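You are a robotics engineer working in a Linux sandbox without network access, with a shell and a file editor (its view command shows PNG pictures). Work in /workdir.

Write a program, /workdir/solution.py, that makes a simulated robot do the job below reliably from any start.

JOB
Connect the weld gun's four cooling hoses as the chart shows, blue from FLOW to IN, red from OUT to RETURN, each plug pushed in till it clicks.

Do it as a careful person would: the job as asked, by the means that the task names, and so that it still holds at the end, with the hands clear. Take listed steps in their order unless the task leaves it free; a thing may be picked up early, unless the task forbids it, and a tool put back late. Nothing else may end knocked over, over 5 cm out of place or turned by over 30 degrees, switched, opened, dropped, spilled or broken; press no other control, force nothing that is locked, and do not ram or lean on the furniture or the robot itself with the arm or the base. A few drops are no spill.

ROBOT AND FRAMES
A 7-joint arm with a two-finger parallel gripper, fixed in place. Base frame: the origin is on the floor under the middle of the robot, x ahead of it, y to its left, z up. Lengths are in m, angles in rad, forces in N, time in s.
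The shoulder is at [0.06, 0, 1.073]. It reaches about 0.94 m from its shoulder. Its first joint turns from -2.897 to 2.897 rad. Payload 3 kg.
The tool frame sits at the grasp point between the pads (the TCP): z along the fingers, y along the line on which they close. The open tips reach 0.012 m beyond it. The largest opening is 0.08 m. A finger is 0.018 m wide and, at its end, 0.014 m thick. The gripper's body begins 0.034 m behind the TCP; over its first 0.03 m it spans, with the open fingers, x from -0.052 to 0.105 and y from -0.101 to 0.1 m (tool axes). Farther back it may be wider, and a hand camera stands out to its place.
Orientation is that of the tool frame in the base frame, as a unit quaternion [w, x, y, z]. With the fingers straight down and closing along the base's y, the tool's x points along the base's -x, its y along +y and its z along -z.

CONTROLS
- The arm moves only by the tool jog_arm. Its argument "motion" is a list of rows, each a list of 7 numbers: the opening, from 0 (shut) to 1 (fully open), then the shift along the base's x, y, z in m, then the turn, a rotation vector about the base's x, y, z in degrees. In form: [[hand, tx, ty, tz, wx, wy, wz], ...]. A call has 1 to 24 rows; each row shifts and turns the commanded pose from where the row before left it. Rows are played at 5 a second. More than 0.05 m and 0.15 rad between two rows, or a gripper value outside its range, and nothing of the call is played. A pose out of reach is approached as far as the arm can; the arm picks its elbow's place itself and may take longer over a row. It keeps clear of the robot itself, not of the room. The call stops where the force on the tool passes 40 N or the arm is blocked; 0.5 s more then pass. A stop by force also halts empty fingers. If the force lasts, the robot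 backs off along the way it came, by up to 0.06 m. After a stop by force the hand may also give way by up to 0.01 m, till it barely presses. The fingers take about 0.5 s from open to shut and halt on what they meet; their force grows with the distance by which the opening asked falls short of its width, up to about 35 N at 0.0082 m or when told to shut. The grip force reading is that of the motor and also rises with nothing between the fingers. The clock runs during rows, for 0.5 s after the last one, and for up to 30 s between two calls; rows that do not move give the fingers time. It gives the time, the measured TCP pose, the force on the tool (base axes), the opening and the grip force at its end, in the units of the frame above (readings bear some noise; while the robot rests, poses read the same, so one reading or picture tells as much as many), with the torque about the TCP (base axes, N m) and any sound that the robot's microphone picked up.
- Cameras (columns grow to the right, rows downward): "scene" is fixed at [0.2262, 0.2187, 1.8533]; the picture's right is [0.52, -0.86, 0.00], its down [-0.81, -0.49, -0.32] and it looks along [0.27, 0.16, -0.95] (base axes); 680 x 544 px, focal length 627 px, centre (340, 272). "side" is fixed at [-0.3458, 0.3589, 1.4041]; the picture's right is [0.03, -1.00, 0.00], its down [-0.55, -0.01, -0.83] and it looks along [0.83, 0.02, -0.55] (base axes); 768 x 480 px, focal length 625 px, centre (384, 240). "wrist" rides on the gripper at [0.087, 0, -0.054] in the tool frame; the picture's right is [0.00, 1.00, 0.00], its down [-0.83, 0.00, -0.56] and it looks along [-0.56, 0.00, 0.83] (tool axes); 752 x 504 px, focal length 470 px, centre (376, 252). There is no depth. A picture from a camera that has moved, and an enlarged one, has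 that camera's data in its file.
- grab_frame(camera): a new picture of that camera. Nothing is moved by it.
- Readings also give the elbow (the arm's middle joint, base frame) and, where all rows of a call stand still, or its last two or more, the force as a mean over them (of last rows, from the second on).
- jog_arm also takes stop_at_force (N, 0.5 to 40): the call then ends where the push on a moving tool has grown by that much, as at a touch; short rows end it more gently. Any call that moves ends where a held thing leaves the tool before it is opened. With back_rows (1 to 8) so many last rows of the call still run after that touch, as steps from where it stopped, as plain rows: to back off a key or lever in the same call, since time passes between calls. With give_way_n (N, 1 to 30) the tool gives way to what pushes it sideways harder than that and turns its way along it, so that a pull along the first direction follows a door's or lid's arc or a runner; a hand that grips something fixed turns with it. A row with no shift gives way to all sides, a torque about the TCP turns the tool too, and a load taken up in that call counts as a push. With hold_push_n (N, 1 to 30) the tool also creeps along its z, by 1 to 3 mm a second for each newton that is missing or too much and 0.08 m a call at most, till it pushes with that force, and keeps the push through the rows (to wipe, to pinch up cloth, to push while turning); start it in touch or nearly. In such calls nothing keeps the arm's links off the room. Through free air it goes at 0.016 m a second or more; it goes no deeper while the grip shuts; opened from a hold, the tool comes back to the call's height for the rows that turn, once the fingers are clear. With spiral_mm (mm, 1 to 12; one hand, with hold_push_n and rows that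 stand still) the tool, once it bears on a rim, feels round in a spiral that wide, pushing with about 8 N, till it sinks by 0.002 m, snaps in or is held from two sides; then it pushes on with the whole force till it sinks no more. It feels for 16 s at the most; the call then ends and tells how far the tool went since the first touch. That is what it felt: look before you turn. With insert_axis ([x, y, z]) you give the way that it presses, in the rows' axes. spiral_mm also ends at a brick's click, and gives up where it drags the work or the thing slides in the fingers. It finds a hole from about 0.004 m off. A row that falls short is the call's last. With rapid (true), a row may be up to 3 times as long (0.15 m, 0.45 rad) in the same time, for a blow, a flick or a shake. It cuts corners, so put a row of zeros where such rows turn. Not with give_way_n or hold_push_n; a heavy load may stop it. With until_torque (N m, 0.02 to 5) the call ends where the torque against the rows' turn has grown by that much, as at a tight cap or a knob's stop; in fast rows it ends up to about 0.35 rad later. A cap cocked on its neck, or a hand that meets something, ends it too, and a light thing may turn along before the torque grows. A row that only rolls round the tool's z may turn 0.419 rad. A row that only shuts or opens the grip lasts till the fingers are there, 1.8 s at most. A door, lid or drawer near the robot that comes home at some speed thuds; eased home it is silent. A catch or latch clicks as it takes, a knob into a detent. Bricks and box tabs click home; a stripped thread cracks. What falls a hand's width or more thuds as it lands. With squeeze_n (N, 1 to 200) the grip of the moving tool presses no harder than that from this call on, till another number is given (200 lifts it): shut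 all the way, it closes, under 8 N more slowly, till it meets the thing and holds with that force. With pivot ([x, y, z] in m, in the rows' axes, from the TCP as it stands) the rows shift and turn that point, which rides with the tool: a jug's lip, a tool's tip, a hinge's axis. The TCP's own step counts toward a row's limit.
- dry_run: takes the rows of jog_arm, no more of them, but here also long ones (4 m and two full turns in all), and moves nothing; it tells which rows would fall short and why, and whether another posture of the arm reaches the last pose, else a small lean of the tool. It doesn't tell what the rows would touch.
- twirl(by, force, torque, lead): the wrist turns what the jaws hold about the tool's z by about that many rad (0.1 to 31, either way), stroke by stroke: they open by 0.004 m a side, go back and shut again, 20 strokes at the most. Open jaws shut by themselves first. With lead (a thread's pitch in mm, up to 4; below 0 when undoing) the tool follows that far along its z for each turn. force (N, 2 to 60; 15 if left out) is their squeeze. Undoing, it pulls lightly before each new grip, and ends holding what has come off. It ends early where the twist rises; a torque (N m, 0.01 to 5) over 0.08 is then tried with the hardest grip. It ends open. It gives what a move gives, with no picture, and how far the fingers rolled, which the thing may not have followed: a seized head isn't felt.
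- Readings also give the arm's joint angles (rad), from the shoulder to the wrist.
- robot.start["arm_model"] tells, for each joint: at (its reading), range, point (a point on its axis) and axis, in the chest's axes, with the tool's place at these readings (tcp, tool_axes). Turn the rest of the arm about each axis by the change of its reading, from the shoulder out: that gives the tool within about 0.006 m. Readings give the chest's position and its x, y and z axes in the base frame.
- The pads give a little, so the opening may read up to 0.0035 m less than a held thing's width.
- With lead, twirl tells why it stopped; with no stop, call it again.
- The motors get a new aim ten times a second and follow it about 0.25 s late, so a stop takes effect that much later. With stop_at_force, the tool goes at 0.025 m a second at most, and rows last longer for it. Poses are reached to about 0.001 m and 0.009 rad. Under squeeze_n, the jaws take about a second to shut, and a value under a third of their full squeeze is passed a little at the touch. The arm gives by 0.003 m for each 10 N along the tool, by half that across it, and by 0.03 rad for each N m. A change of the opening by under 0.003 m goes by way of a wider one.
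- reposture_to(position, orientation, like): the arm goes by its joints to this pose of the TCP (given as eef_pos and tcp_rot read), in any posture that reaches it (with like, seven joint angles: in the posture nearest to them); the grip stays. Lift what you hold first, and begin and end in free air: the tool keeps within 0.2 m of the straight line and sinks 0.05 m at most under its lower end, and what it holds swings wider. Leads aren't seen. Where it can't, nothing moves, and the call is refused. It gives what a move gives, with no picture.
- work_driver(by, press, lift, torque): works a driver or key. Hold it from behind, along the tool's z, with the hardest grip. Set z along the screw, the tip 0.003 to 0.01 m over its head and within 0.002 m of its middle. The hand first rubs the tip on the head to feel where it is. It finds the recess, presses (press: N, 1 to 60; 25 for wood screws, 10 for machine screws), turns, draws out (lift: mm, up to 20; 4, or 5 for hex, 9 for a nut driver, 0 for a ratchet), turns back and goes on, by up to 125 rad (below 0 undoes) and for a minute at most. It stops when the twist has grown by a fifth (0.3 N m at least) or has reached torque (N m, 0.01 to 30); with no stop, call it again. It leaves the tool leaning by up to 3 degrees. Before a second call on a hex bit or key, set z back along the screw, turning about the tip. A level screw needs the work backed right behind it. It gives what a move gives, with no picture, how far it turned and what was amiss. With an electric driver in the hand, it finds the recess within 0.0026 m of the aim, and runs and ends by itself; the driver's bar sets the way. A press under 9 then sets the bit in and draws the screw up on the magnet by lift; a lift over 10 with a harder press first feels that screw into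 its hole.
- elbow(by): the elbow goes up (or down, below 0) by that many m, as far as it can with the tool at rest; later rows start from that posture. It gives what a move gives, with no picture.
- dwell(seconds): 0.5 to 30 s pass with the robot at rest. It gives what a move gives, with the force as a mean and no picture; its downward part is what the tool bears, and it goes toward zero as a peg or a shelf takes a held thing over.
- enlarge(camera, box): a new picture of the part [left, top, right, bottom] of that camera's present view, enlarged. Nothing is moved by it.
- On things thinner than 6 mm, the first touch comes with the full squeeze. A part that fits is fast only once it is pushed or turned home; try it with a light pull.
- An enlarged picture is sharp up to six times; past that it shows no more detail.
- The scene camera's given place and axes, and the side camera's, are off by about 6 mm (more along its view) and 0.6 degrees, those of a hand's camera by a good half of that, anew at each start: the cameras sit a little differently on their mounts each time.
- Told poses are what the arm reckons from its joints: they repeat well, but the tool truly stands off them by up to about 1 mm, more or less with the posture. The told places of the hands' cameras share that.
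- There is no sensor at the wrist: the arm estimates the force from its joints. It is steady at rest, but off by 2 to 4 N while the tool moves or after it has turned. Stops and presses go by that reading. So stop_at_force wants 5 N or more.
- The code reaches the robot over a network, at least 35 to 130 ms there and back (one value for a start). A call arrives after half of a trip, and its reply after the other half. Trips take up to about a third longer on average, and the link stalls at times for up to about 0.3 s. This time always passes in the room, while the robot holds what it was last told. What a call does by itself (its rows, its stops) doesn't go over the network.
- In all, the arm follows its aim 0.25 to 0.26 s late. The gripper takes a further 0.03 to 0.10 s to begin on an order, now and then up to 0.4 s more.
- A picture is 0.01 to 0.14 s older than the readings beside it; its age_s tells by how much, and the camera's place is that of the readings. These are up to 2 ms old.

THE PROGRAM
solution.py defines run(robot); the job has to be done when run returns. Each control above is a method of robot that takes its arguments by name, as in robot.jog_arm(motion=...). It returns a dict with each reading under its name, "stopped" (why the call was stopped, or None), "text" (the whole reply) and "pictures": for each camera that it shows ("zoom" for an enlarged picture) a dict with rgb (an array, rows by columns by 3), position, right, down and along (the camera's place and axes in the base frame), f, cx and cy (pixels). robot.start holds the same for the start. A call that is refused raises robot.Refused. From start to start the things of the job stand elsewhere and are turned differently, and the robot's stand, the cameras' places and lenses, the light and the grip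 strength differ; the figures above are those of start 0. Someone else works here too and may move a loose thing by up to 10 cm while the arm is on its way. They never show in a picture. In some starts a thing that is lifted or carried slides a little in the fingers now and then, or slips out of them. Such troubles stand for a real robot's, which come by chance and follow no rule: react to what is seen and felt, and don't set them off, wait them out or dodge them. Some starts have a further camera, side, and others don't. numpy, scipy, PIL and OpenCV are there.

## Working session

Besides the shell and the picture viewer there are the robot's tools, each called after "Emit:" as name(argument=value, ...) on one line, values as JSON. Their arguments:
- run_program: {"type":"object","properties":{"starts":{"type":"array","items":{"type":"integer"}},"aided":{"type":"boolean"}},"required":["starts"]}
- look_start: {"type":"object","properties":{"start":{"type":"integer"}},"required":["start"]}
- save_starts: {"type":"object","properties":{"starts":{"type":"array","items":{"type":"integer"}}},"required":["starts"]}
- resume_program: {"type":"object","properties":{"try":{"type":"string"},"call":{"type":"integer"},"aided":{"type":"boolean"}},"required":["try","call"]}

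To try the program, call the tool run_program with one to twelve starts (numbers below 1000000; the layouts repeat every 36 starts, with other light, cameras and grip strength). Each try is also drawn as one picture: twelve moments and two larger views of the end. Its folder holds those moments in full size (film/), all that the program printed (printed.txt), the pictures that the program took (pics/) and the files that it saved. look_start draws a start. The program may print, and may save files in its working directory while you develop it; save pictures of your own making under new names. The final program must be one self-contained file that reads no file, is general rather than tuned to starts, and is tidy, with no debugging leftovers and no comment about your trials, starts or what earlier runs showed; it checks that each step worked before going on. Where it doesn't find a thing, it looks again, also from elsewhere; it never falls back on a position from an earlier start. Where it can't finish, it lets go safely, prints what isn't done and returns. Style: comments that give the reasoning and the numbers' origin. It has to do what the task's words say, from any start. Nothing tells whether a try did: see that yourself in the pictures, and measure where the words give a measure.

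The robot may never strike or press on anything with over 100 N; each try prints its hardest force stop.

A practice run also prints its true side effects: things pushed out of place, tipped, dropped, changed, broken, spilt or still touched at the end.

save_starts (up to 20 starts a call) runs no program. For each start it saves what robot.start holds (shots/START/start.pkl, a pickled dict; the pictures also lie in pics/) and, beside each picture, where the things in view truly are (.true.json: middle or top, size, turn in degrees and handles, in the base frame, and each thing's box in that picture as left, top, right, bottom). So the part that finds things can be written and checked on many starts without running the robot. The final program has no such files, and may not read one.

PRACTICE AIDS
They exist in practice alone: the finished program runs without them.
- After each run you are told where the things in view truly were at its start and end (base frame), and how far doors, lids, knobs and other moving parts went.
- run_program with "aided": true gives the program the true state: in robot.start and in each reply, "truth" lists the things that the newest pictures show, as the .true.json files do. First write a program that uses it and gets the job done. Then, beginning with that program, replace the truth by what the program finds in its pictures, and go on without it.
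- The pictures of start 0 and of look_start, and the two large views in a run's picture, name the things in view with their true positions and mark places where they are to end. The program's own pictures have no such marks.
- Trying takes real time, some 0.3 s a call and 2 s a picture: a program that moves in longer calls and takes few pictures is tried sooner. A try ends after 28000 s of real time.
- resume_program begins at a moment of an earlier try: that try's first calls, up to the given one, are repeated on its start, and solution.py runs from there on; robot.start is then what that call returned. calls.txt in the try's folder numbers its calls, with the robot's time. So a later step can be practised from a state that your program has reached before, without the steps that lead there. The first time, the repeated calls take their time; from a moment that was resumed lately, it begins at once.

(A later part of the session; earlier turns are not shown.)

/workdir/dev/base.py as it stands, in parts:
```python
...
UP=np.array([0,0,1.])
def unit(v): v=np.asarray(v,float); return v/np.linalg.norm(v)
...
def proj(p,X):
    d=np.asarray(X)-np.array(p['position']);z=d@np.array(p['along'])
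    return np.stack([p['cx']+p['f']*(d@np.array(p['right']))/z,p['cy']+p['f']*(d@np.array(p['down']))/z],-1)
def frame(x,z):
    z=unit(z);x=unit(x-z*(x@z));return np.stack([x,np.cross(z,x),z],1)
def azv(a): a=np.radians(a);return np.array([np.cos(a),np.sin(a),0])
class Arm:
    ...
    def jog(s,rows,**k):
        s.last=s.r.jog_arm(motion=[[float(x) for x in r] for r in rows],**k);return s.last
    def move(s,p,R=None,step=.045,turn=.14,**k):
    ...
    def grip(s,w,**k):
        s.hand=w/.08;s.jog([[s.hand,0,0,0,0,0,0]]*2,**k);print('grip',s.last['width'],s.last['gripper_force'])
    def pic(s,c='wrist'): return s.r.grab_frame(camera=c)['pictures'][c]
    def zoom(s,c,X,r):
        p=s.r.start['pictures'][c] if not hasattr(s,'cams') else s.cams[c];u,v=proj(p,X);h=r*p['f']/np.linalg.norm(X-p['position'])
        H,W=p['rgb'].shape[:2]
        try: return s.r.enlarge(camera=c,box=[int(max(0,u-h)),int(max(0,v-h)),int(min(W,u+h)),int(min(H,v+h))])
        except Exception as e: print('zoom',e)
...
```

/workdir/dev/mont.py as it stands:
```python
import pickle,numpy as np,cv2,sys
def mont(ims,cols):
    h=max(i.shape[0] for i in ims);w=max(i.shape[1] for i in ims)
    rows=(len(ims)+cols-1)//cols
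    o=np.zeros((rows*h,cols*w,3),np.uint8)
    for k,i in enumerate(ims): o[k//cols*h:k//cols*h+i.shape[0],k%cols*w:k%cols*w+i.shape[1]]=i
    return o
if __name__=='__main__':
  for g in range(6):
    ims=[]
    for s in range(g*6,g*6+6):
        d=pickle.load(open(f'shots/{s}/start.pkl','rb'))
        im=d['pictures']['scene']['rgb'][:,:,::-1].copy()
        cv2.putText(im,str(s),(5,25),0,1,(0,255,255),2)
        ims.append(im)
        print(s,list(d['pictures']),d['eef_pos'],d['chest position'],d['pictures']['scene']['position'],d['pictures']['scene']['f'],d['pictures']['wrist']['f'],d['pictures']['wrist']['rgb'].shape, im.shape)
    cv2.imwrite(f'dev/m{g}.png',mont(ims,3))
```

View /workdir/runs/003_start0/film.png

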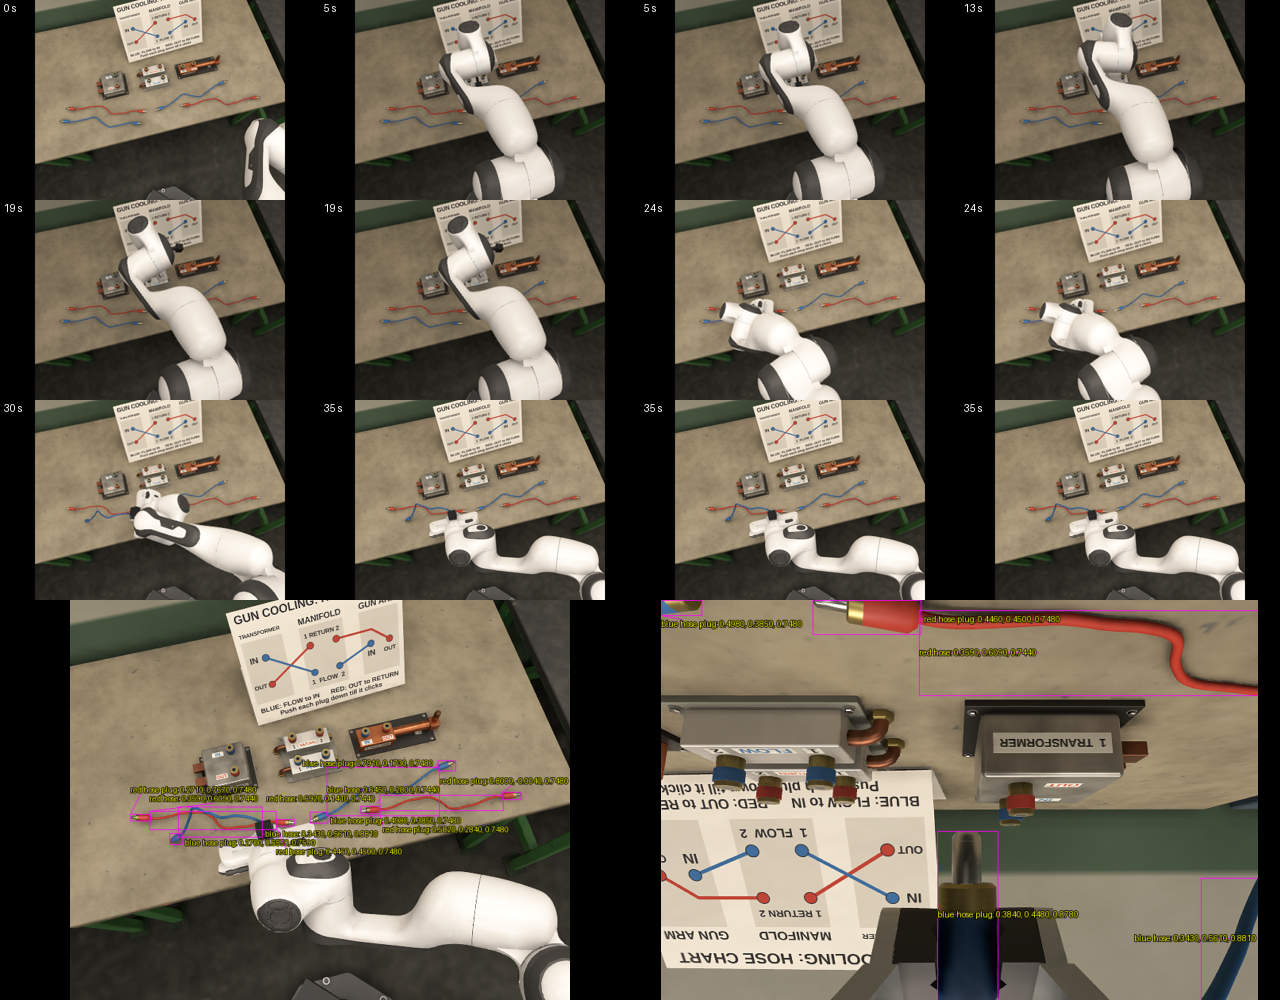

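```bash
cd /workdir; cat > dev/mm.py <<'E'
import sys,cv2,glob,numpy as np
sys.path.insert(0,'dev')
from mont import mont
# usage: mm.py rundir cols scale ids...
d=sys.argv[1];cols=int(sys.argv[2]);sc=float(sys.argv[3]);ims=[]
for i in sys.argv[4:]:
    for f in sorted(glob.glob(f'{d}/pics/{i}*.png')) or sorted(glob.glob(f'{d}/{i}*')):
        im=cv2.imread(f);im=cv2.resize(im,None,fx=sc,fy=sc,interpolation=cv2.INTER_AREA);cv2.putText(im,f.split('/')[-1][:-4],(3,14),0,.5,(0,255,255),1);ims.append(im)
cv2.imwrite('dev/v.png',mont(ims,cols))
E
python3 dev/mm.py runs/003_start0 3 0.85 002 005 006 008 010 013; cp dev/v.png dev/v1.png;  python3 dev/mm.py runs/003_start0 3 0.8 018 019 024 025 027 030 034 037 038
```

```text
(no output)
```

View /workdir/dev/v1.png

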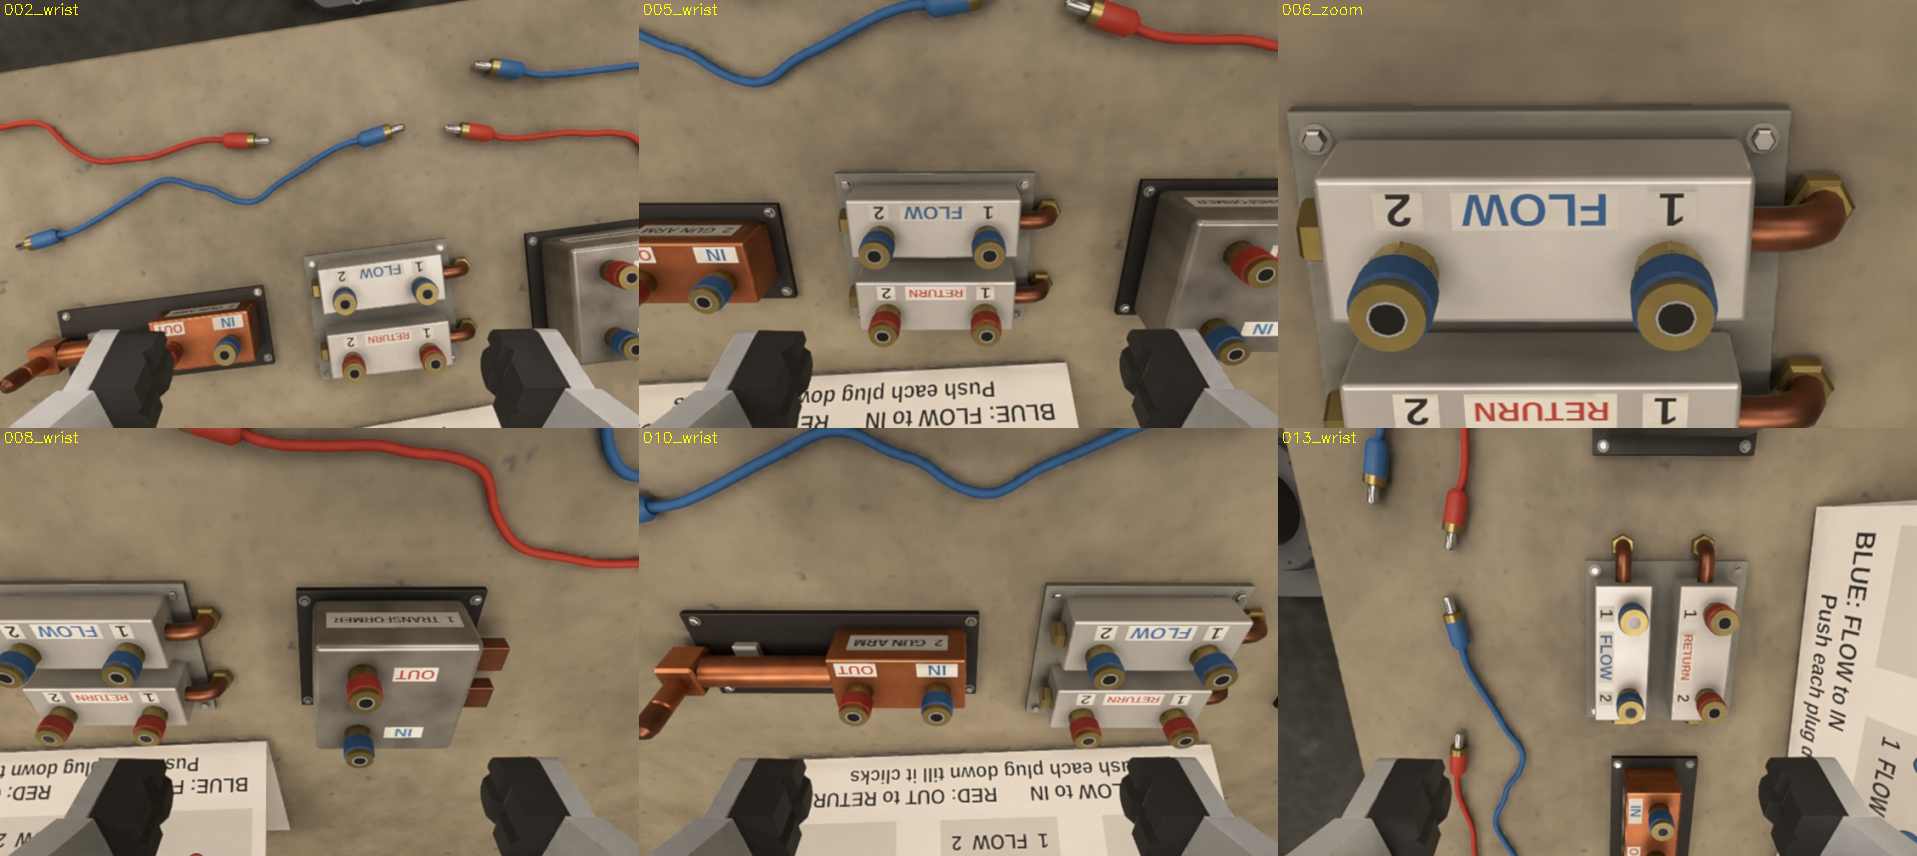

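View /workdir/dev/v.png

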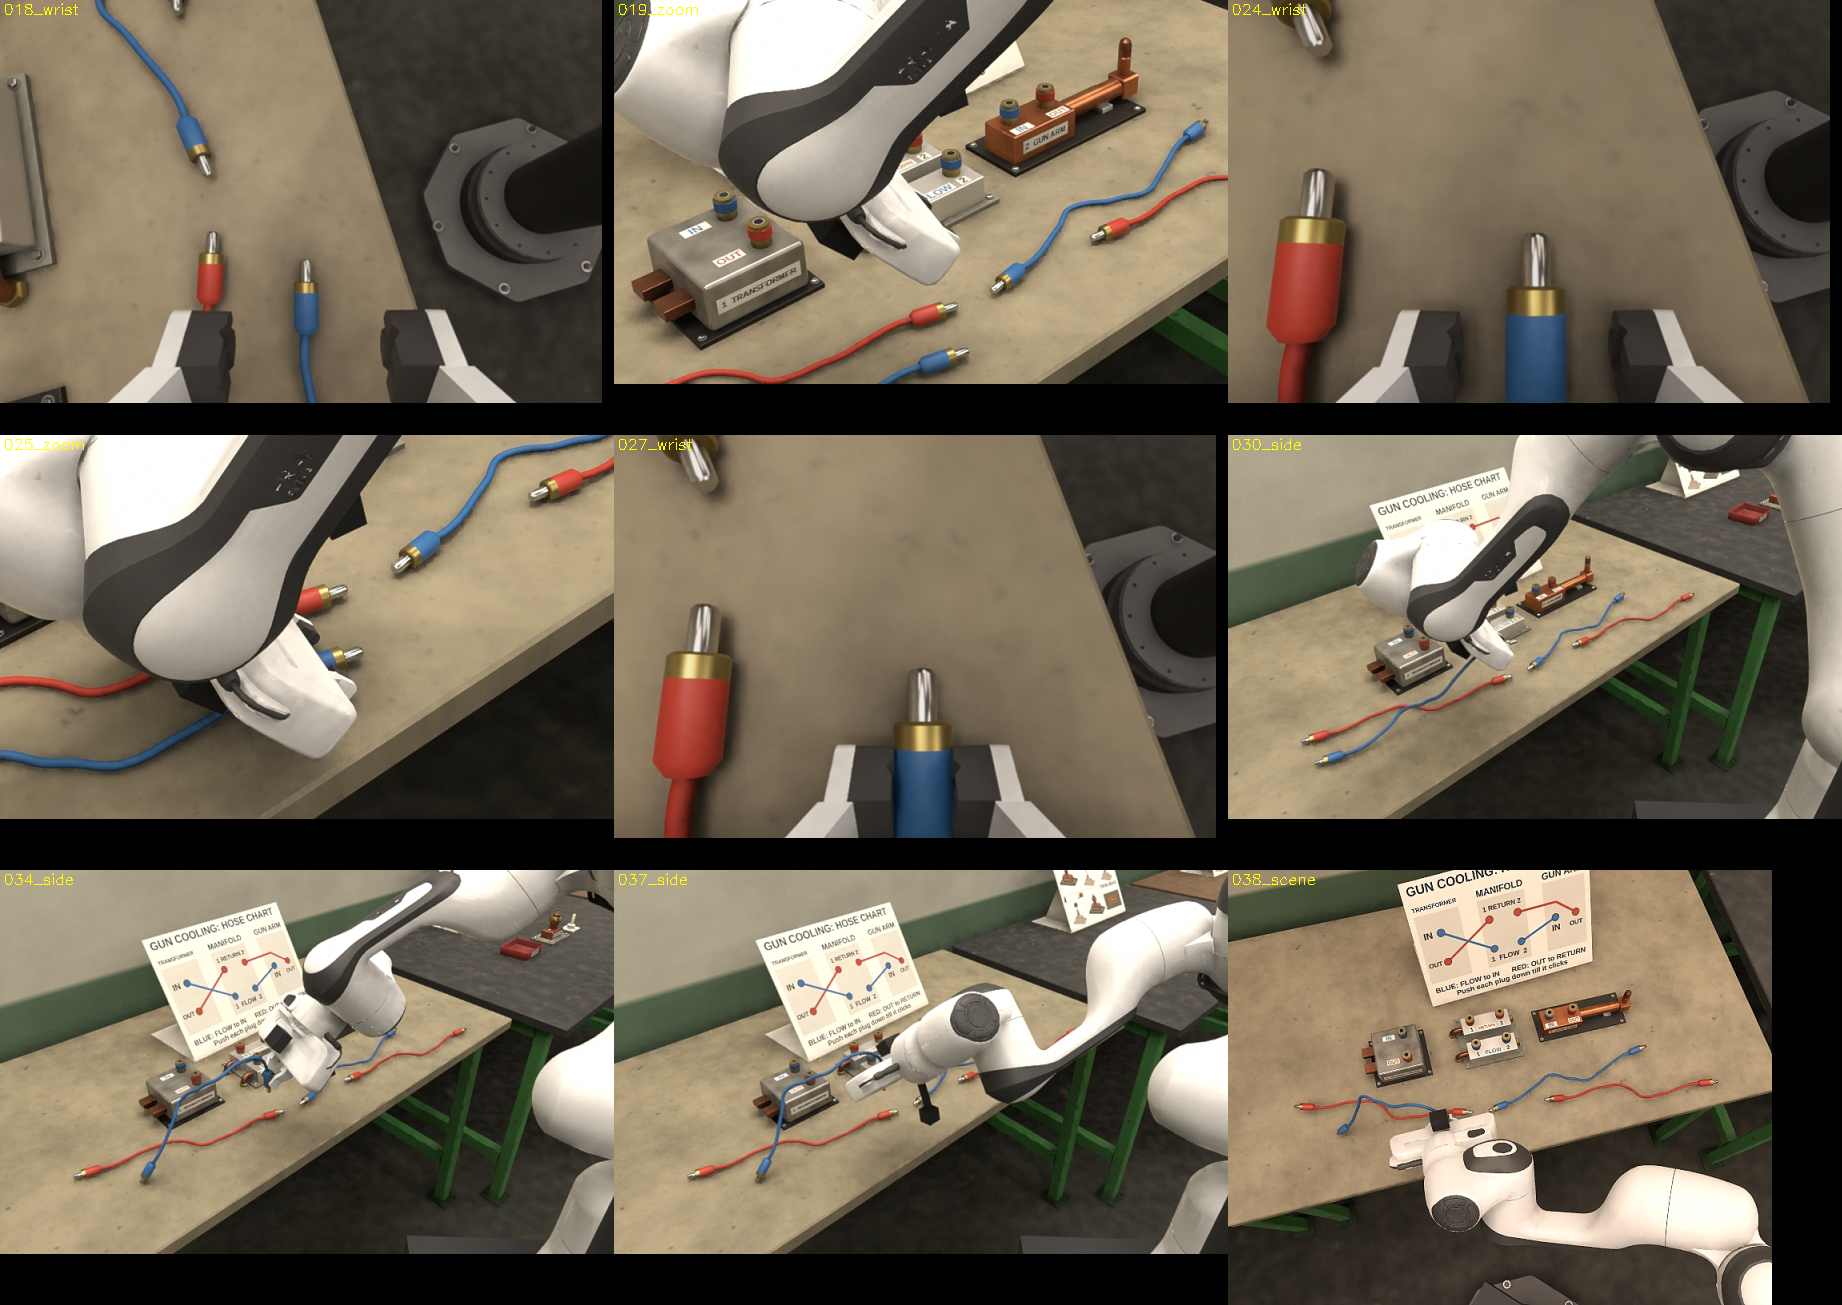

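```bash
cd /workdir; cat > dev/ld.py <<'E'
import json,cv2,numpy as np,glob
def load(d,i):
    f=sorted(glob.glob(f'{d}/pics/{i}*.png'))[0]
    return loadf(f)
def loadf(f):
    p=json.load(open(f[:-4]+'.json'))
    p={k:(np.array(v) if isinstance(v,list) else v) for k,v in p.items()};p['rgb']=cv2.imread(f)[:,:,::-1].copy();p['name']=f;return p
E
cat > dev/t1.py <<'E'
import sys;sys.path.insert(0,'dev')
from base import *;from ld import *
from scipy import ndimage as ni
from scipy.optimize import least_squares
def rect(p,z,c,half,res):
    g=np.arange(-half,half,res);X,Y=np.meshgrid(c[0]+g,c[1]+g)
    uv=proj(p,np.stack([X,Y,X*0+z],-1)).astype(np.float32)-.5
    return cv2.remap(p['rgb'].astype(np.float32),uv[...,0],uv[...,1],cv2.INTER_LINEAR),X,Y
def ring(a,b,res):
    n=int(b/res)+1;r=np.hypot(*np.mgrid[-n:n+1,-n:n+1])*res;k=((r>=a)&(r<=b)).astype(np.float32);return k/k.sum()
obs=[]
P=[load('runs/003_start0',i) for i in ['002','005','008','010','013','016']]
S0=np.array([[0.53138832,0.66595474,0.795],[0.48772147,0.62259841,0.795],[0.63922672,0.55037806,0.795],[0.69000407,0.49822954,0.795],[0.59529151,0.50540398,0.795],[0.64330706,0.45288935,0.795],[0.74633436,0.3967112,0.795],[0.78815985,0.35557689,0.795]])
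for k,p in enumerate(P):
    res=.0007
    im,X,Y=rect(p,.8,[.63,.49],.25,res)
    L=np.log(im+8);y=(L[...,0]+L[...,1])/2-L[...,2]-2*abs(L[...,0]-L[...,1]-.2);g=L[...,1]
    f=lambda a,k:cv2.filter2D(a,-1,k)
    ko,ki=ring(.006,.0085,res),ring(0,.003,res)
    sc=f(y,ko)-f(y,ki)+.5*(f(g,ko)-f(g,ki))-3*np.sqrt(np.maximum(f(g*g,ko)-f(g,ko)**2,0))-2*np.sqrt(np.maximum(f(y*y,ko)-f(y,ko)**2,0))
    for i,j in np.argwhere((sc==ni.maximum_filter(sc,21))&(sc>.6)):
        w=np.clip(f(g,ko)[i,j]-g[i-9:i+10,j-9:j+10]-.2,0,.5);di,dj=np.array(ni.center_of_mass(w))-9
        x=np.array([X[i,j]+dj*res,Y[i,j]+di*res,.8]);n=np.argmin(np.linalg.norm(S0-x,axis=1))
        print(k,n,x.round(4),sc[i,j].round(2));obs.append((k,n,proj(p,x)))
def cam(p,c):
    B=np.stack([p['right'],p['down'],p['along']],1);B2=B@Rot.from_rotvec(c[3:6]).as_matrix()
    return dict(p,position=p['position']+B@c[:3],right=B2[:,0],down=B2[:,1],along=B2[:,2],f=p['f']*(1+c[6]))
def r(x):
    c=x[:7];S=x[7:].reshape(8,3);Q=[cam(p,c) for p in P]
    return np.concatenate([(proj(Q[k],S[n])-uv)/.4 for k,n,uv in obs]+[c[:3]/.004,c[3:6]/.007,c[6:]/.005])
s=least_squares(r,np.r_[np.zeros(7),S0.ravel()],loss='soft_l1',x_scale=.001)
print(s.x[:7].round(4),np.round(s.fun*.4,1));S=s.x[7:].reshape(8,3);print(S.round(4).tolist())
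print(np.sqrt(np.diag(np.linalg.inv(s.jac.T@s.jac))).round(4))
M=S[2:6].mean(0);u=unit((S[3]+S[5]-S[2]-S[4])*[1,1,0]);v=np.cross(UP,u);print(M,u);print(np.c_[(S-M)@u,(S-M)@v,S[:,2]-.74].round(4))
pickle.dump((s.x[:7],S),open('dev/cal0.pkl','wb'))
E
python3 dev/t1.py
```

```text
0 6 [0.7446 0.3931 0.8   ] 0.96
0 5 [0.6402 0.4503 0.8   ] 0.99
0 3 [0.6859 0.4963 0.8   ] 0.89
0 4 [0.5886 0.5016 0.8   ] 1.02
0 2 [0.6343 0.5475 0.8   ] 0.86
1 6 [0.7485 0.3912 0.8   ] 0.82
1 5 [0.6403 0.4493 0.8   ] 0.99
1 3 [0.6865 0.4954 0.8   ] 0.85
1 4 [0.5886 0.5008 0.8   ] 0.94
1 2 [0.6346 0.5469 0.8   ] 0.8
2 4 [0.5901 0.5001 0.8   ] 0.75
3 7 [0.7879 0.3567 0.8   ] 0.63
3 6 [0.7461 0.3981 0.8   ] 0.74
3 5 [0.6393 0.4508 0.8   ] 0.78
3 4 [0.5878 0.502  0.8   ] 0.72
4 6 [0.7491 0.3882 0.8   ] 0.77
4 5 [0.6426 0.4497 0.8   ] 0.82
4 3 [0.6883 0.4955 0.8   ] 1.02
4 2 [0.6366 0.5469 0.8   ] 0.92
5 5 [0.6403 0.4475 0.8   ] 0.89
5 3 [0.6862 0.4934 0.8   ] 0.98
5 4 [0.5889 0.4991 0.8   ] 0.91
5 2 [0.6346 0.5451 0.8   ] 1.01
[-0.0014  0.0014  0.0015  0.003  -0.0001  0.0009  0.0008] [-0.1 -0.1 -0.  -0.1 -0.1  0.1  0.   0.1 -0.   0.2  0.4  0.2  0.1  0.2
  0.1  0.1  0.1  0.2  0.1  0.2 -0.   0.  -0.   0.  -0.2  0.1  0.   0.
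  0.1 -0.2 -0.3  0.1 -0.4 -0.1 -0.1 -0.1 -0.2 -0.2 -0.1 -0.3  0.1 -0.1
  0.1 -0.3  0.2 -0.2 -0.1  0.1  0.2  0.2 -0.   0.1  0.1]
[[0.4656, 0.6178, 0.7941], [0.4591, 0.6085, 0.7459], [0.6352, 0.5451, 0.8013], [0.6862, 0.4941, 0.8013], [0.5899, 0.4998, 0.8009], [0.6408, 0.4487, 0.8012], [0.7406, 0.3914, 0.8074], [0.8349, 0.3791, 0.7597]]Traceback (most recent call last):
  File "/workdir/dev/t1.py", line 33, in <module>
    print(np.sqrt(np.diag(np.linalg.inv(s.jac.T@s.jac))).round(4))
                          ~~~~~~~~~~~~~^^^^^^^^^^^^^^^
    ainv = _umath_linalg.inv(a, signature=signature)
    raise LinAlgError("Singular matrix")
numpy.linalg.LinAlgError: Singular matrix
```

```bash
cd /workdir; sed -i 's/(sc>.6)/(sc>.3)/; s/print(k,n,x.round(4),sc\[i,j\].round(2));obs.append((k,n,proj(p,x)))/print(k,n,x.round(4),sc[i,j].round(2)) if sc[i,j]<.6 else 0;obs.append((k,n,proj(p,x))) if np.linalg.norm(S0[n]-x)<.035 else 0/' dev/t1.py; python3 dev/t1.py
```

```text
1 0 [0.5199 0.6858 0.8   ] 0.35
2 3 [0.6884 0.4944 0.8   ] 0.47
2 2 [0.6364 0.5461 0.8   ] 0.51
3 3 [0.6853 0.497  0.8   ] 0.56
3 2 [0.6336 0.5483 0.8   ] 0.41
4 4 [0.5936 0.5033 0.8   ] 0.47
[-0.0015  0.001   0.0019  0.0021  0.0001  0.0008  0.0004] [-0.1 -0.2 -0.  -0.  -0.1  0.1 -0.1  0.3 -0.1  0.2  0.4  0.3  0.2  0.3
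  0.2  0.1  0.   0.4  0.1  0.2 -0.   0.   0.1  0.1 -0.1  0.1 -0.1 -0.
  0.   0.  -0.2  0.   0.  -0.  -0.  -0.   0.  -0.1  0.1 -0.1 -0.3  0.1
 -0.3 -0.  -0.   0.  -5.5 -0.8  0.  -0.1 -0.  -0.3  0.2 -0.1  0.  -0.4
  0.2 -0.3 -0.2  0.1  0.2  0.1  0.   0.   0. ]
[[0.5216, 0.6714, 0.809], [0.4945, 0.6235, 0.7985], [0.6352, 0.5451, 0.8008], [0.6862, 0.4941, 0.801], [0.59, 0.4998, 0.8006], [0.6408, 0.4487, 0.8009], [0.7407, 0.3914, 0.8072], [0.7831, 0.3533, 0.8047]]Traceback (most recent call last):
  File "/workdir/dev/t1.py", line 33, in <module>
    print(np.sqrt(np.diag(np.linalg.inv(s.jac.T@s.jac))).round(4))
                          ~~~~~~~~~~~~~^^^^^^^^^^^^^^^
    ainv = _umath_linalg.inv(a, signature=signature)
    raise LinAlgError("Singular matrix")
numpy.linalg.LinAlgError: Singular matrix
```

```bash
cd /workdir; cat > dev/coarse.py <<'E'
def colours(rgb):
    L=np.log(cv2.GaussianBlur(rgb.astype(np.float32),(0,0),.7)+12)
    r,g,b=L[...,0],L[...,1],L[...,2]
    return (b-r),(r-g)-1.5*np.maximum(g-b-.15,0)
def rough(start):
    pts=[]
    for c,p in start['pictures'].items():
        if c!='scene': continue
        bl,rd=colours(p['rgb']);k=np.ones((21,21),np.uint8)
        m=((cv2.morphologyEx(bl,cv2.MORPH_TOPHAT,k)>.55)&(bl>.35))|((cv2.morphologyEx(rd,cv2.MORPH_TOPHAT,k)>.5)&(rd>.55))
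        v,u=np.nonzero(m)
        r=p['along']+np.outer((u-p['cx'])/p['f'],p['right'])+np.outer((v-p['cy'])/p['f'],p['down'])
        r=r[r[:,2]<-.1];X=p['position']+r*((.745-p['position'][2])/r[:,2:])
        X=X[np.hypot(X[:,0]-.06,X[:,1])<.9]
        pts.append(np.unique(np.round(X[:,:2]/.015),axis=0)*.015)
    X=np.vstack(pts)
    best=max(((np.sum(abs(X@azv(a)[:2]-o)<.07),a,o) for a in range(-180,180,3) for o in np.arange(.25,.9,.02)))
    n=azv(best[1])[:2];Y=X[abs(X@n-best[2])<.07];t=np.array([n[1],-n[0]]);s=Y@t
    return np.r_[n*np.mean(Y@n)+t*np.mean(np.percentile(s,[3,97])),.745],best[1]
E
python3 - <<'E'
import sys;sys.path.insert(0,'dev')
from base import *
exec(open('dev/coarse.py').read())
for s in range(38):
    d=pickle.load(open(f'shots/{s}/start.pkl','rb'));c,a=rough(d)
    T={tuple(t['centre']) for cc in ['scene','side'] for t in json.load(open(f'shots/{s}/pics/000_{cc}.true.json'))['things'] if 'plug' in t['name']}
    print(s,c[:2].round(2),a,(np.mean(list(T),0)-c)[:2].round(2),np.round(d['joint angles'],1),d['tcp_rot'])
E
```

```text
0 [0.51 0.39] 42 [-0.02  0.01] [ 0.  -0.2 -0.1  2.4 -0.   1.  -0.1] [0.0, 0.0, 1.0, 0.0]
1 [0.46 0.39] 51 [ 0.02 -0.02] [ 0.9 -0.1  0.   2.2  0.   1.   0.9] [0.0, 0.0, 1.0, 0.0]
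2 [0.44 0.44] 51 [-0.01 -0.  ] [ 0.1 -0.6  0.   2.6  0.   1.1  0.1] [0.0, 0.0, 1.0, 0.0]
3 [0.48 0.31] 51 [-0.03 -0.01] [ 1.4 -0.3  0.   2.4  0.   1.   1.4] [0.0, 0.0, 1.0, 0.0]
4 [0.51 0.42] 51 [-0.   -0.02] [ 0.9 -0.   0.   2.2  0.   0.9  0.9] [0.0, 0.0, 1.0, 0.0]
5 [0.38 0.26] 45 [-0.    0.01] [ 0.4 -0.2  0.   2.4  0.   1.   0.4] [0.0, 0.0, 1.0, 0.0]
6 [0.4  0.38] 48 [-0.01 -0.  ] [ 0.9 -0.2  0.   2.3  0.   1.1  0.9] [-0.001, 0.001, 1.0, 0.0]
7 [0.47 0.39] 48 [-0.01  0.01] [ 1.1 -0.3  0.5  2.3  0.2  1.1  1.4] [0.0, 0.0, 1.0, 0.0]
8 [0.5  0.23] 39 [-0.01  0.  ] [-0.2 -0.5 -0.   2.7 -0.   0.9 -0.2] [0.0, 0.0, 1.0, 0.0]
9 [0.42 0.39] 45 [-0.02  0.02] [ 0.1 -0.5  0.   2.5  0.   1.2  0.1] [0.0, 0.0, 1.0, 0.0]
10 [0.63 0.27] 42 [-0.11  0.1 ] [0.9 0.  0.  2.3 0.  0.9 0.9] [0.0, 0.0, 1.0, 0.0]
11 [0.52 0.24] 36 [-0.05 -0.03] [ 0.1 -0.5  0.   2.7  0.   1.   0.1] [-0.001, -0.001, 1.0, 0.0]
12 [0.52 0.19] 54 [-0.06  0.05] [ 1.  -0.1  0.   2.1  0.   1.1  1. ] [0.0, 0.0, 1.0, 0.0]
13 [0.39 0.37] 48 [ 0.03 -0.03] [ 1.  -0.4  0.6  2.4  0.2  1.1  1.4] [0.0, 0.0, 1.0, 0.001]
14 [0.58 0.27] 45 [ 0.02 -0.  ] [ 0.  -0.2  0.   2.3  0.   1.   0.1] [0.0, 0.0, 1.0, 0.0]
15 [0.37 0.36] 39 [-0. -0.] [ 0.2 -0.5  0.   2.6  0.   1.1  0.2] [0.0, -0.002, 1.0, -0.001]
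16 [0.4  0.31] 51 [-0.03  0.01] [-0.1 -0.5 -0.   2.5 -0.   1.1 -0.1] [0.0, 0.0, 1.0, 0.0]
17 [0.47 0.28] 48 [0.01 0.01] [ 1.  -0.4  0.   2.6  0.   0.9  1.1] [0.001, 0.0, 1.0, 0.0]
18 [0.59 0.32] 42 [-0.02  0.03] [ 0.7 -0.2  0.   2.2  0.   1.1  0.7] [0.0, -0.001, 1.0, -0.001]
19 [0.45 0.4 ] 51 [ 0.   -0.02] [ 1.1 -0.2  0.   2.5  0.   0.9  1.1] [0.0, -0.001, 1.0, 0.0]
20 [0.43 0.35] 51 [0.01 0.01] [-0.  -0.2 -0.   2.4 -0.   1.  -0. ] [0.0, 0.0, 1.0, 0.0]
21 [0.42 0.4 ] 42 [ 0.04 -0.11] [ 1.3 -0.5  0.1  2.6  0.1  1.1  1.4] [0.002, -0.002, 1.0, -0.001]
22 [0.42 0.41] 36 [0.01 0.01] [ 0.3 -0.7 -0.1  2.7 -0.1  1.1  0.3] [-0.001, 0.0, 1.0, -0.001]
23 [0.52 0.36] 48 [-0.   -0.03] [ 0.8 -0.3  0.   2.4  0.   1.   0.8] [0.0, 0.0, 1.0, 0.0]
24 [0.42 0.42] 42 [ 0.04 -0.06] [0.9 0.  0.  2.2 0.  0.9 0.9] [0.0, 0.0, 1.0, 0.0]
25 [0.41 0.41] 39 [ 0.   -0.02] [ 0.2 -0.5  0.   2.6  0.   1.1  0.2] [0.0, -0.001, 1.0, 0.0]
26 [0.45 0.33] 36 [0.04 0.01] [ 1.3 -0.4  0.1  2.4  0.1  1.1  1.4] [0.0, 0.0, 1.0, 0.0]
27 [0.48 0.41] 45 [ 0.03 -0.07] [ 0.6 -0.5  0.   2.5  0.   1.1  0.6] [0.0, 0.0, 1.0, 0.001]
28 [0.37 0.39] 45 [ 0.01 -0.01] [ 1.2 -0.5  0.   2.7  0.   0.9  1.2] [0.0, -0.001, 1.0, -0.001]
29 [0.57 0.23] 42 [-0.02  0.01] [ 0.2 -0.7 -0.   2.6 -0.   1.2  0.2] [0.0, 0.0, 1.0, 0.0]
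30 [0.4  0.41] 42 [0.   0.01] [ 0.4 -0.2  0.   2.5  0.   0.8  0.4] [0.0, 0.0, 1.0, 0.0]
31 [0.37 0.34] 54 [-0.01  0.01] [ 1.2 -0.3  0.4  2.4  0.1  1.   1.4] [0.0, 0.001, 1.0, 0.0]
32 [0.45 0.45] 48 [-0.01  0.01] [ 1.6  0.1 -0.   2.1  0.   1.   1.6] [0.0, 0.0, 1.0, 0.0]
33 [0.51 0.37] 42 [ 0.   -0.02] [ 0.9 -0.1  0.   2.2  0.   1.   0.9] [0.0, 0.0, 1.0, 0.0]
34 [0.47 0.32] 54 [0.01 0.02] [-0.  -0.3 -0.   2.4 -0.   1.  -0. ] [0.001, 0.0, 1.0, 0.0]
35 [0.56 0.34] 48 [-0.    0.01] [-0.1 -0.2 -0.   2.3 -0.   1.1 -0.1] [0.0, -0.001, 1.0, 0.0]
36 [0.49 0.4 ] 42 [0.01 0.01] [ 1.2 -0.1  0.   2.4  0.   0.9  1.2] [0.0, 0.0, 1.0, 0.0]
37 [0.45 0.39] 51 [ 0.02 -0.02] [ 1.1 -0.1  0.   2.1  0.   1.1  1.1] [0.0, 0.0, 1.0, 0.0]
```

```bash
cd /workdir; cat dev/base.py > solution.py; cat >> solution.py <<'E'
def run(robot):
    a=Arm(robot)
    c=robot.start['pictures']['side']
    X=c['position']+c['along']*.7+c['down']*.06
    a.move([.4,.3,1.1])
    a.move(X,frame(c['right'],c['down']));a.zoom('side',a.p-a.R[:,2]*.07,.14)
    a.hand=.4
    a.move(X,frame(-c['along'],c['down']));a.zoom('side',a.p-a.R[:,2]*.07,.14)
    a.move(X,frame(-c['along']+c['right'],c['down']));a.zoom('side',a.p-a.R[:,2]*.01,.05)
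    a.move([.3,.4,1.1],frame(azv(135),-UP))
    a.move(X,frame(c['along']-c['right']*.2,c['down']));a.zoom('side',a.p-a.R[:,2]*.07,.14)
    a.hand=1
    a.move([.45,.35,1.0],frame(azv(135),-UP))
    a.move([.45,.35,1.0],frame(azv(225),-UP))
    robot.enlarge(camera='wrist',box=[40,370,240,504])
    c=np.array([.582,.284,.748]);d=unit(c-[.8,-.004,.748])
    g=c-d*.010+UP*.008
    th=np.radians(45)
    R=frame(np.cos(th)*d+np.sin(th)*UP,np.sin(th)*d-np.cos(th)*UP)
    a.hand=.4
    a.move(g+UP*.12,R)
    a.move(g+UP*.01,R)
    a.move(g,R,stop_at_force=8)
    a.grip(0);
    a.move(g+UP*.14,R)
    robot.enlarge(camera='wrist',box=[256,270,496,430])
    h=azv(255)
    R3=frame(-np.cos(th)*UP+np.sin(th)*h,-np.sin(th)*UP-np.cos(th)*h)
    a.move(g+UP*.14,R3);a.pic('side')
    S=np.array([0.6862,0.4941,0.801])
    a.move(S+UP*.07+h*.008,R3);a.pic('side')
    t=robot.grab_frame(camera='wrist')['truth']
    t=min((x for x in t if 'plug' in x['name']),key=lambda x:np.linalg.norm(x['centre']-a.p));print(t,a.p)
    a.move(a.p+S+UP*.027-t['centre'],R3)
    robot.enlarge(camera='wrist',box=[226,200,526,400])
    for i in range(14):
        r=a.jog([[0,0,0,-.002,0,0,0],[0]*7,[0]*7])
        print(r['eef_pos'],r.get('mean force'),r['moment'],r['stopped'],[l for l in r['text'].split('\n') if 'ound' in l or 'lick' in l])
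        if r['force'][2]>32 or r['stopped']: break
    print(r['text'])
    robot.enlarge(camera='wrist',box=[226,200,526,400])
    a.grip(.035)
    a.move(a.p-R3[:,2]*.06,R3);a.pic()
    a.move([.4,.0,1.05],frame(azv(200),-UP))
    a.pic('scene');print(robot.grab_frame(camera='side')['truth'][-3:])
E
```

```text
(no output)
```

Emit:
run_program(starts=[0], aided=true)

```text
start 0: the program ran to its end; ended at 60 s after 47 calls; force stops 0; side effects: none; picture: runs/004_start0/film.png
truly, at the start (base frame, m): blue hose middle [0.295, 0.593, 0.744]; blue hose plug middle [0.206, 0.751, 0.748], turned -150.0 degrees; blue hose plug middle [0.383, 0.435, 0.748], turned -150.0 degrees; red hose middle [0.359, 0.609, 0.744]; red hose plug middle [0.271, 0.767, 0.748], turned -150.0 degrees; red hose plug middle [0.446, 0.45, 0.748], turned -150.0 degrees; blue hose middle [0.645, 0.28, 0.744]; blue hose plug middle [0.498, 0.385, 0.748], turned -125.0 degrees; blue hose plug middle [0.791, 0.173, 0.748], turned -125.0 degrees; red hose middle [0.692, 0.141, 0.744]; red hose plug middle [0.582, 0.284, 0.748], turned -142.0 degrees; red hose plug middle [0.8, -0.004, 0.748], turned -142.0 degrees
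truly, at the end (base frame, m): blue hose middle [0.295, 0.593, 0.744]; blue hose plug middle [0.206, 0.751, 0.748], turned -150.0 degrees; blue hose plug middle [0.383, 0.435, 0.748], turned -150.0 degrees; red hose middle [0.359, 0.609, 0.744]; red hose plug middle [0.271, 0.767, 0.748], turned -150.0 degrees; red hose plug middle [0.446, 0.45, 0.748], turned -150.0 degrees; blue hose middle [0.645, 0.281, 0.744]; blue hose plug middle [0.498, 0.385, 0.748], turned -127.0 degrees; blue hose plug middle [0.793, 0.176, 0.748], turned -126.0 degrees; red hose middle [0.75, 0.419, 0.854]; red hose plug middle [0.686, 0.494, 0.809], turned -105.0 degrees; red hose plug middle [0.785, 0.293, 0.758], turned -4.0 degrees
{'name': 'red hose plug', 'centre': [0.686, 0.493, 0.861], 'size': [0.016, 0.016, 0.046], 'yaw': -105.0, 'tilt': 1, 'foot_top_z': [0.838, 0.884]} [0.6841 0.4856 0.8712]
move err [0.5 0.5 0.5] 0.48 q [-2.046, -1.037, 2.478, 1.426, 1.752, 0.808, -1.773] F [3.8, -2.9, -3.9] w 0.0147 t 37.5
[0.6848, 0.487, 0.8365] [2.52, -3.07, -3.84] [0.31, 0.01, 0.49] None []
[0.6847, 0.4874, 0.8343] [2.32, -2.99, -3.57] [0.25, -0.01, 0.46] None []
[0.6847, 0.4872, 0.8325] [2.58, -3.08, -3.45] [0.28, 0.02, 0.53] None []
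[0.6845, 0.4869, 0.8312] [1.09, -4.37, -1.14] [0.31, 0.03, 0.55] None []
[0.6842, 0.4865, 0.8292] [-1.06, -6.49, -0.15] [0.28, 0.07, 0.54] None []
[0.6841, 0.4863, 0.8282] [-1.18, -7.17, 1.23] [0.34, 0.13, 0.56] None []
[0.6841, 0.4863, 0.8256] [-1.93, -6.65, 0.32] [0.28, 0.04, 0.51] None []
[0.6839, 0.4864, 0.8249] [-2.73, -7.01, 2.1] [0.33, 0.06, 0.48] None []
[0.6839, 0.4864, 0.8244] [-3.01, -7.36, 3.8] [0.35, 0.1, 0.5] None []
[0.6841, 0.4863, 0.8234] [-3.95, -7.29, 6.77] [0.33, 0.08, 0.54] None []
[0.6841, 0.4862, 0.8228] [-4.57, -8.06, 9.0] [0.37, 0.05, 0.57] None []
[0.6843, 0.4862, 0.8192] [-3.04, -7.35, 6.71] [0.3, 0.09, 0.63] None []
[0.6843, 0.4862, 0.819] [-3.97, -7.78, 9.54] [0.31, 0.09, 0.57] None []
[0.6843, 0.4862, 0.819] [-5.1, -8.13, 13.34] [0.32, 0.06, 0.56] None []
time: 54.1
eef_pos: [0.6843, 0.4862, 0.819]
tcp_rot: [0.304, -0.563, 0.732, 0.235]
force: [-5.1, -8.2, 13.3]
mean force: [-5.1, -8.13, 13.34]
moment: [0.32, 0.06, 0.56]
width: 0.0147
gripper_force: 34.9
joint angles: [-2.042, -1.084, 2.466, 1.408, 1.813, 0.82, -1.81]
elbow: [0.2459, 0.252, 1.1641]
joints allow a turn about the tool's z of: [3.84, -1.92]
chest position: [-0.0005, -0.0004, 1.073]
chest axes: [[1.0, 0.0, 0.0005], [0.0, 1.0, 0.0003], [-0.0005, -0.0003, 1.0]]
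grip 0.0349 0.0
move err [-0.7  0.5 -9.1] 0.35 q [-1.995, -0.948, 2.41, 1.595, 1.787, 0.864, -1.864] F [1.6, -4.4, -3.0] w 0.0349 t 56.8
move err [0.7 0.3 0.2] 0.26 q [-0.873, -0.906, 0.794, 2.686, 0.63, 1.251, -0.885] F [1.6, -2.7, -0.5] w 0.0349 t 60.1
[{'name': 'red hose', 'centre': [0.75, 0.419, 0.854], 'corners': [[0.788, 0.308, 0.773], [0.788, 0.308, 0.773], [0.69, 0.494, 0.859], [0.686, 0.495, 0.83]], 'top_z': 0.908}, {'name': 'red hose plug', 'centre': [0.686, 0.494, 0.809], 'size': [0.016, 0.016, 0.046], 'yaw': -105.0, 'tilt': 1, 'foot_top_z': [0.786, 0.832]}, {'name': 'red hose plug', 'centre': [0.785, 0.293, 0.758], 'size': [0.016, 0.016, 0.046], 'yaw': -4.0, 'tilt': 46, 'foot_top_z': [0.736, 0.78]}]
```

```bash
cd /workdir; head -20 runs/004_start0/printed.txt | cut -c1-200; ls runs/004_start0/pics/*.png; grep -i -E "click|sound" runs/004_start0/*.txt; python3 dev/mm.py runs/004_start0 3 0.9 '00[1-9]' '01' 
```

```text
move err [-0.1 -0.6  0.2] 0.0 q [0.318, -0.332, 0.374, 2.325, 0.131, 1.131, 0.614] F [1.7, -1.1, -1.4] w 0.08 t 3.1
move err [ 0.2 -0.6 -0.5] 0.29 q [0.707, -0.105, 0.293, 2.466, 0.541, 1.19, -0.913] F [3.8, -1.5, -2.2] w 0.08 t 6.3
move err [ 0.4  2.2 -0.3] 0.28 q [0.641, -0.098, 0.36, 2.457, 0.552, 1.196, 0.648] F [2.4, -1.8, 0.9] w 0.0319 t 10.1
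move err [-0.3 -0.5 -0.6] 0.3 q [0.667, -0.103, 0.332, 2.464, 0.55, 1.197, -0.138] F [3.4, -2.7, -2.7] w 0.0319 t 11.9
move err [ 0.2 -0.6  0. ] 0.23 q [0.387, -0.321, 0.592, 2.279, 0.194, 1.143, 1.662] F [-1.7, -3.5, 2.2] w 0.0319 t 15.0
move err [57.6 16.4 80.4] 76.15 q [-0.456, -0.782, 1.279, 2.21, 0.709, 1.571, 2.072] F [-1.7, -2.6, 3.5] w 0.0319 t 17.1
move err [0.2 0.2 0.3] 0.51 q [-0.934, -0.548, 1.566, 2.199, 0.648, 1.058, 1.056] F [0.1, -1.9, 2.9] w 0.0796 t 19.1
move err [-0.8 -0.3 -0.3] 0.59 q [-0.935, -0.141, 1.648, 2.248, 0.192, 0.887, -0.192] F [1.1, -2.9, 0.3] w 0.0796 t 22.1
move err [ 0.2 -0.7  0.8] 0.5 q [-2.138, -0.826, 2.246, 1.759, 1.253, 1.609, 0.564] F [1.3, -0.3, 1.8] w 0.0317 t 25.6
move err [ 0.5 -0.2  0. ] 0.41 q [-2.22, -1.023, 2.367, 1.691, 1.372, 1.524, 0.456] F [0.7, 1.0, 1.2] w 0.0317 t 26.8
move err [-0.8 -0.2 -0.2] 0.48 q [-2.218, -1.04, 2.37, 1.689, 1.382, 1.508, 0.461] F [-0.7, -2.4, 0.5] w 0.0317 t 27.7
grip 0.0147 35.1
move err [-0.4 -0.1  0.6] 0.19 q [-2.115, -0.787, 2.222, 1.772, 1.236, 1.614, 0.574] F [0.9, -4.1, -0.7] w 0.0147 t 30.3
move err [-0.3  0.1 -0.3] 0.63 q [-1.927, -0.487, 2.274, 2.199, 1.695, 0.887, -2.18] F [2.8, -5.7, -3.3] w 0.0147 t 34.6
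move err [-0.  -0.8  0.2] 0.4 q [-2.009, -0.984, 2.429, 1.464, 1.731, 0.834, -1.756] F [1.6, -6.9, -2.5] w 0.0147 t 36.4
{'name': 'red hose plug', 'centre': [0.686, 0.493, 0.861], 'size': [0.016, 0.016, 0.046], 'yaw': -105.0, 'tilt': 1, 'foot_top_z': [0.838, 0.884]} [0.6841 0.4856 0.8712]
move err [0.5 0.5 0.5] 0.48 q [-2.046, -1.037, 2.478, 1.426, 1.752, 0.808, -1.773] F [3.8, -2.9, -3.9] w 0.0147 t 37.5
[0.6848, 0.487, 0.8365] [2.52, -3.07, -3.84] [0.31, 0.01, 0.49] None []
[0.6847, 0.4874, 0.8343] [2.32, -2.99, -3.57] [0.25, -0.01, 0.46] None []
[0.6847, 0.4872, 0.8325] [2.58, -3.08, -3.45] [0.28, 0.02, 0.53] None []
runs/004_start0/pics/000_scene.png
runs/004_start0/pics/000_side.png
runs/004_start0/pics/000_wrist.png
runs/004_start0/pics/004_zoom.png
runs/004_start0/pics/006_zoom.png
runs/004_start0/pics/009_zoom.png
runs/004_start0/pics/013_zoom.png
runs/004_start0/pics/017_zoom.png
runs/004_start0/pics/024_zoom.png
runs/004_start0/pics/027_side.png
runs/004_start0/pics/029_side.png
runs/004_start0/pics/030_wrist.png
runs/004_start0/pics/032_zoom.png
runs/004_start0/pics/050_zoom.png
runs/004_start0/pics/054_wrist.png
runs/004_start0/pics/056_scene.png
runs/004_start0/pics/057_side.png
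```

View /workdir/dev/v.png

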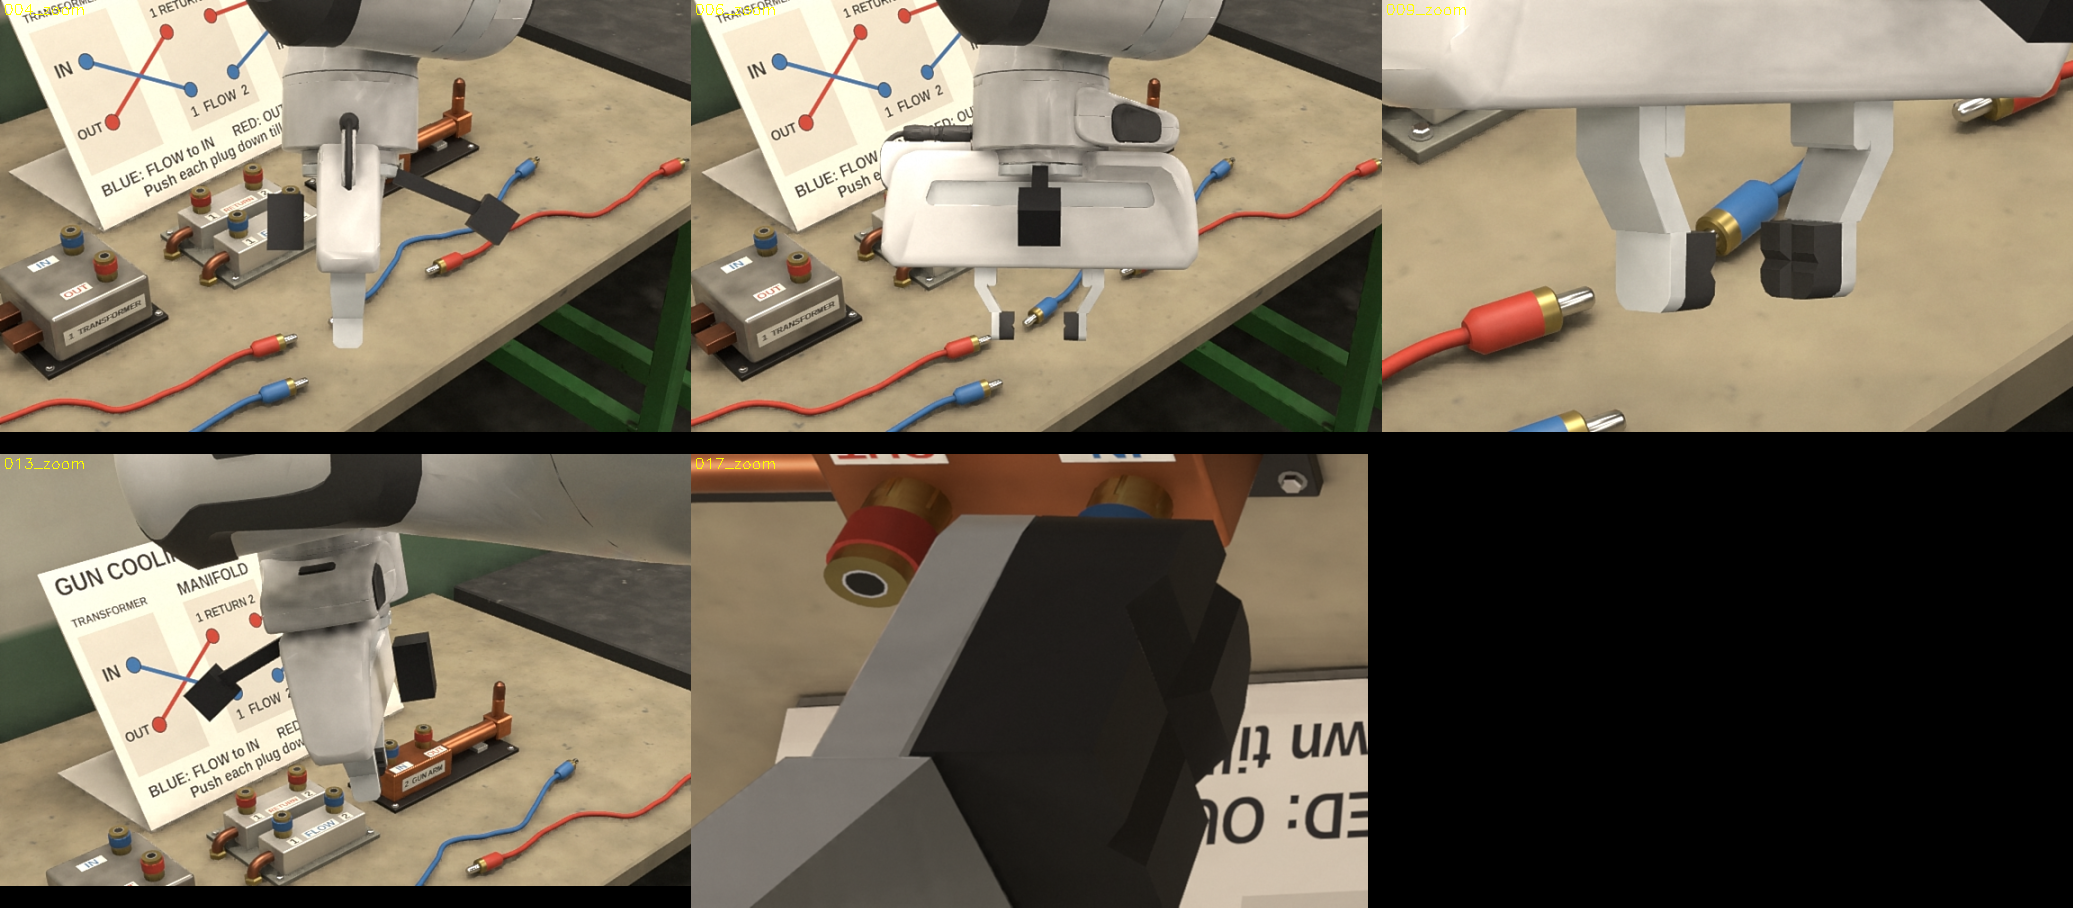

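```bash
cd /workdir; python3 dev/mm.py runs/004_start0 3 0.85 024 029 032 050 054 057
```

```text
(no output)
```

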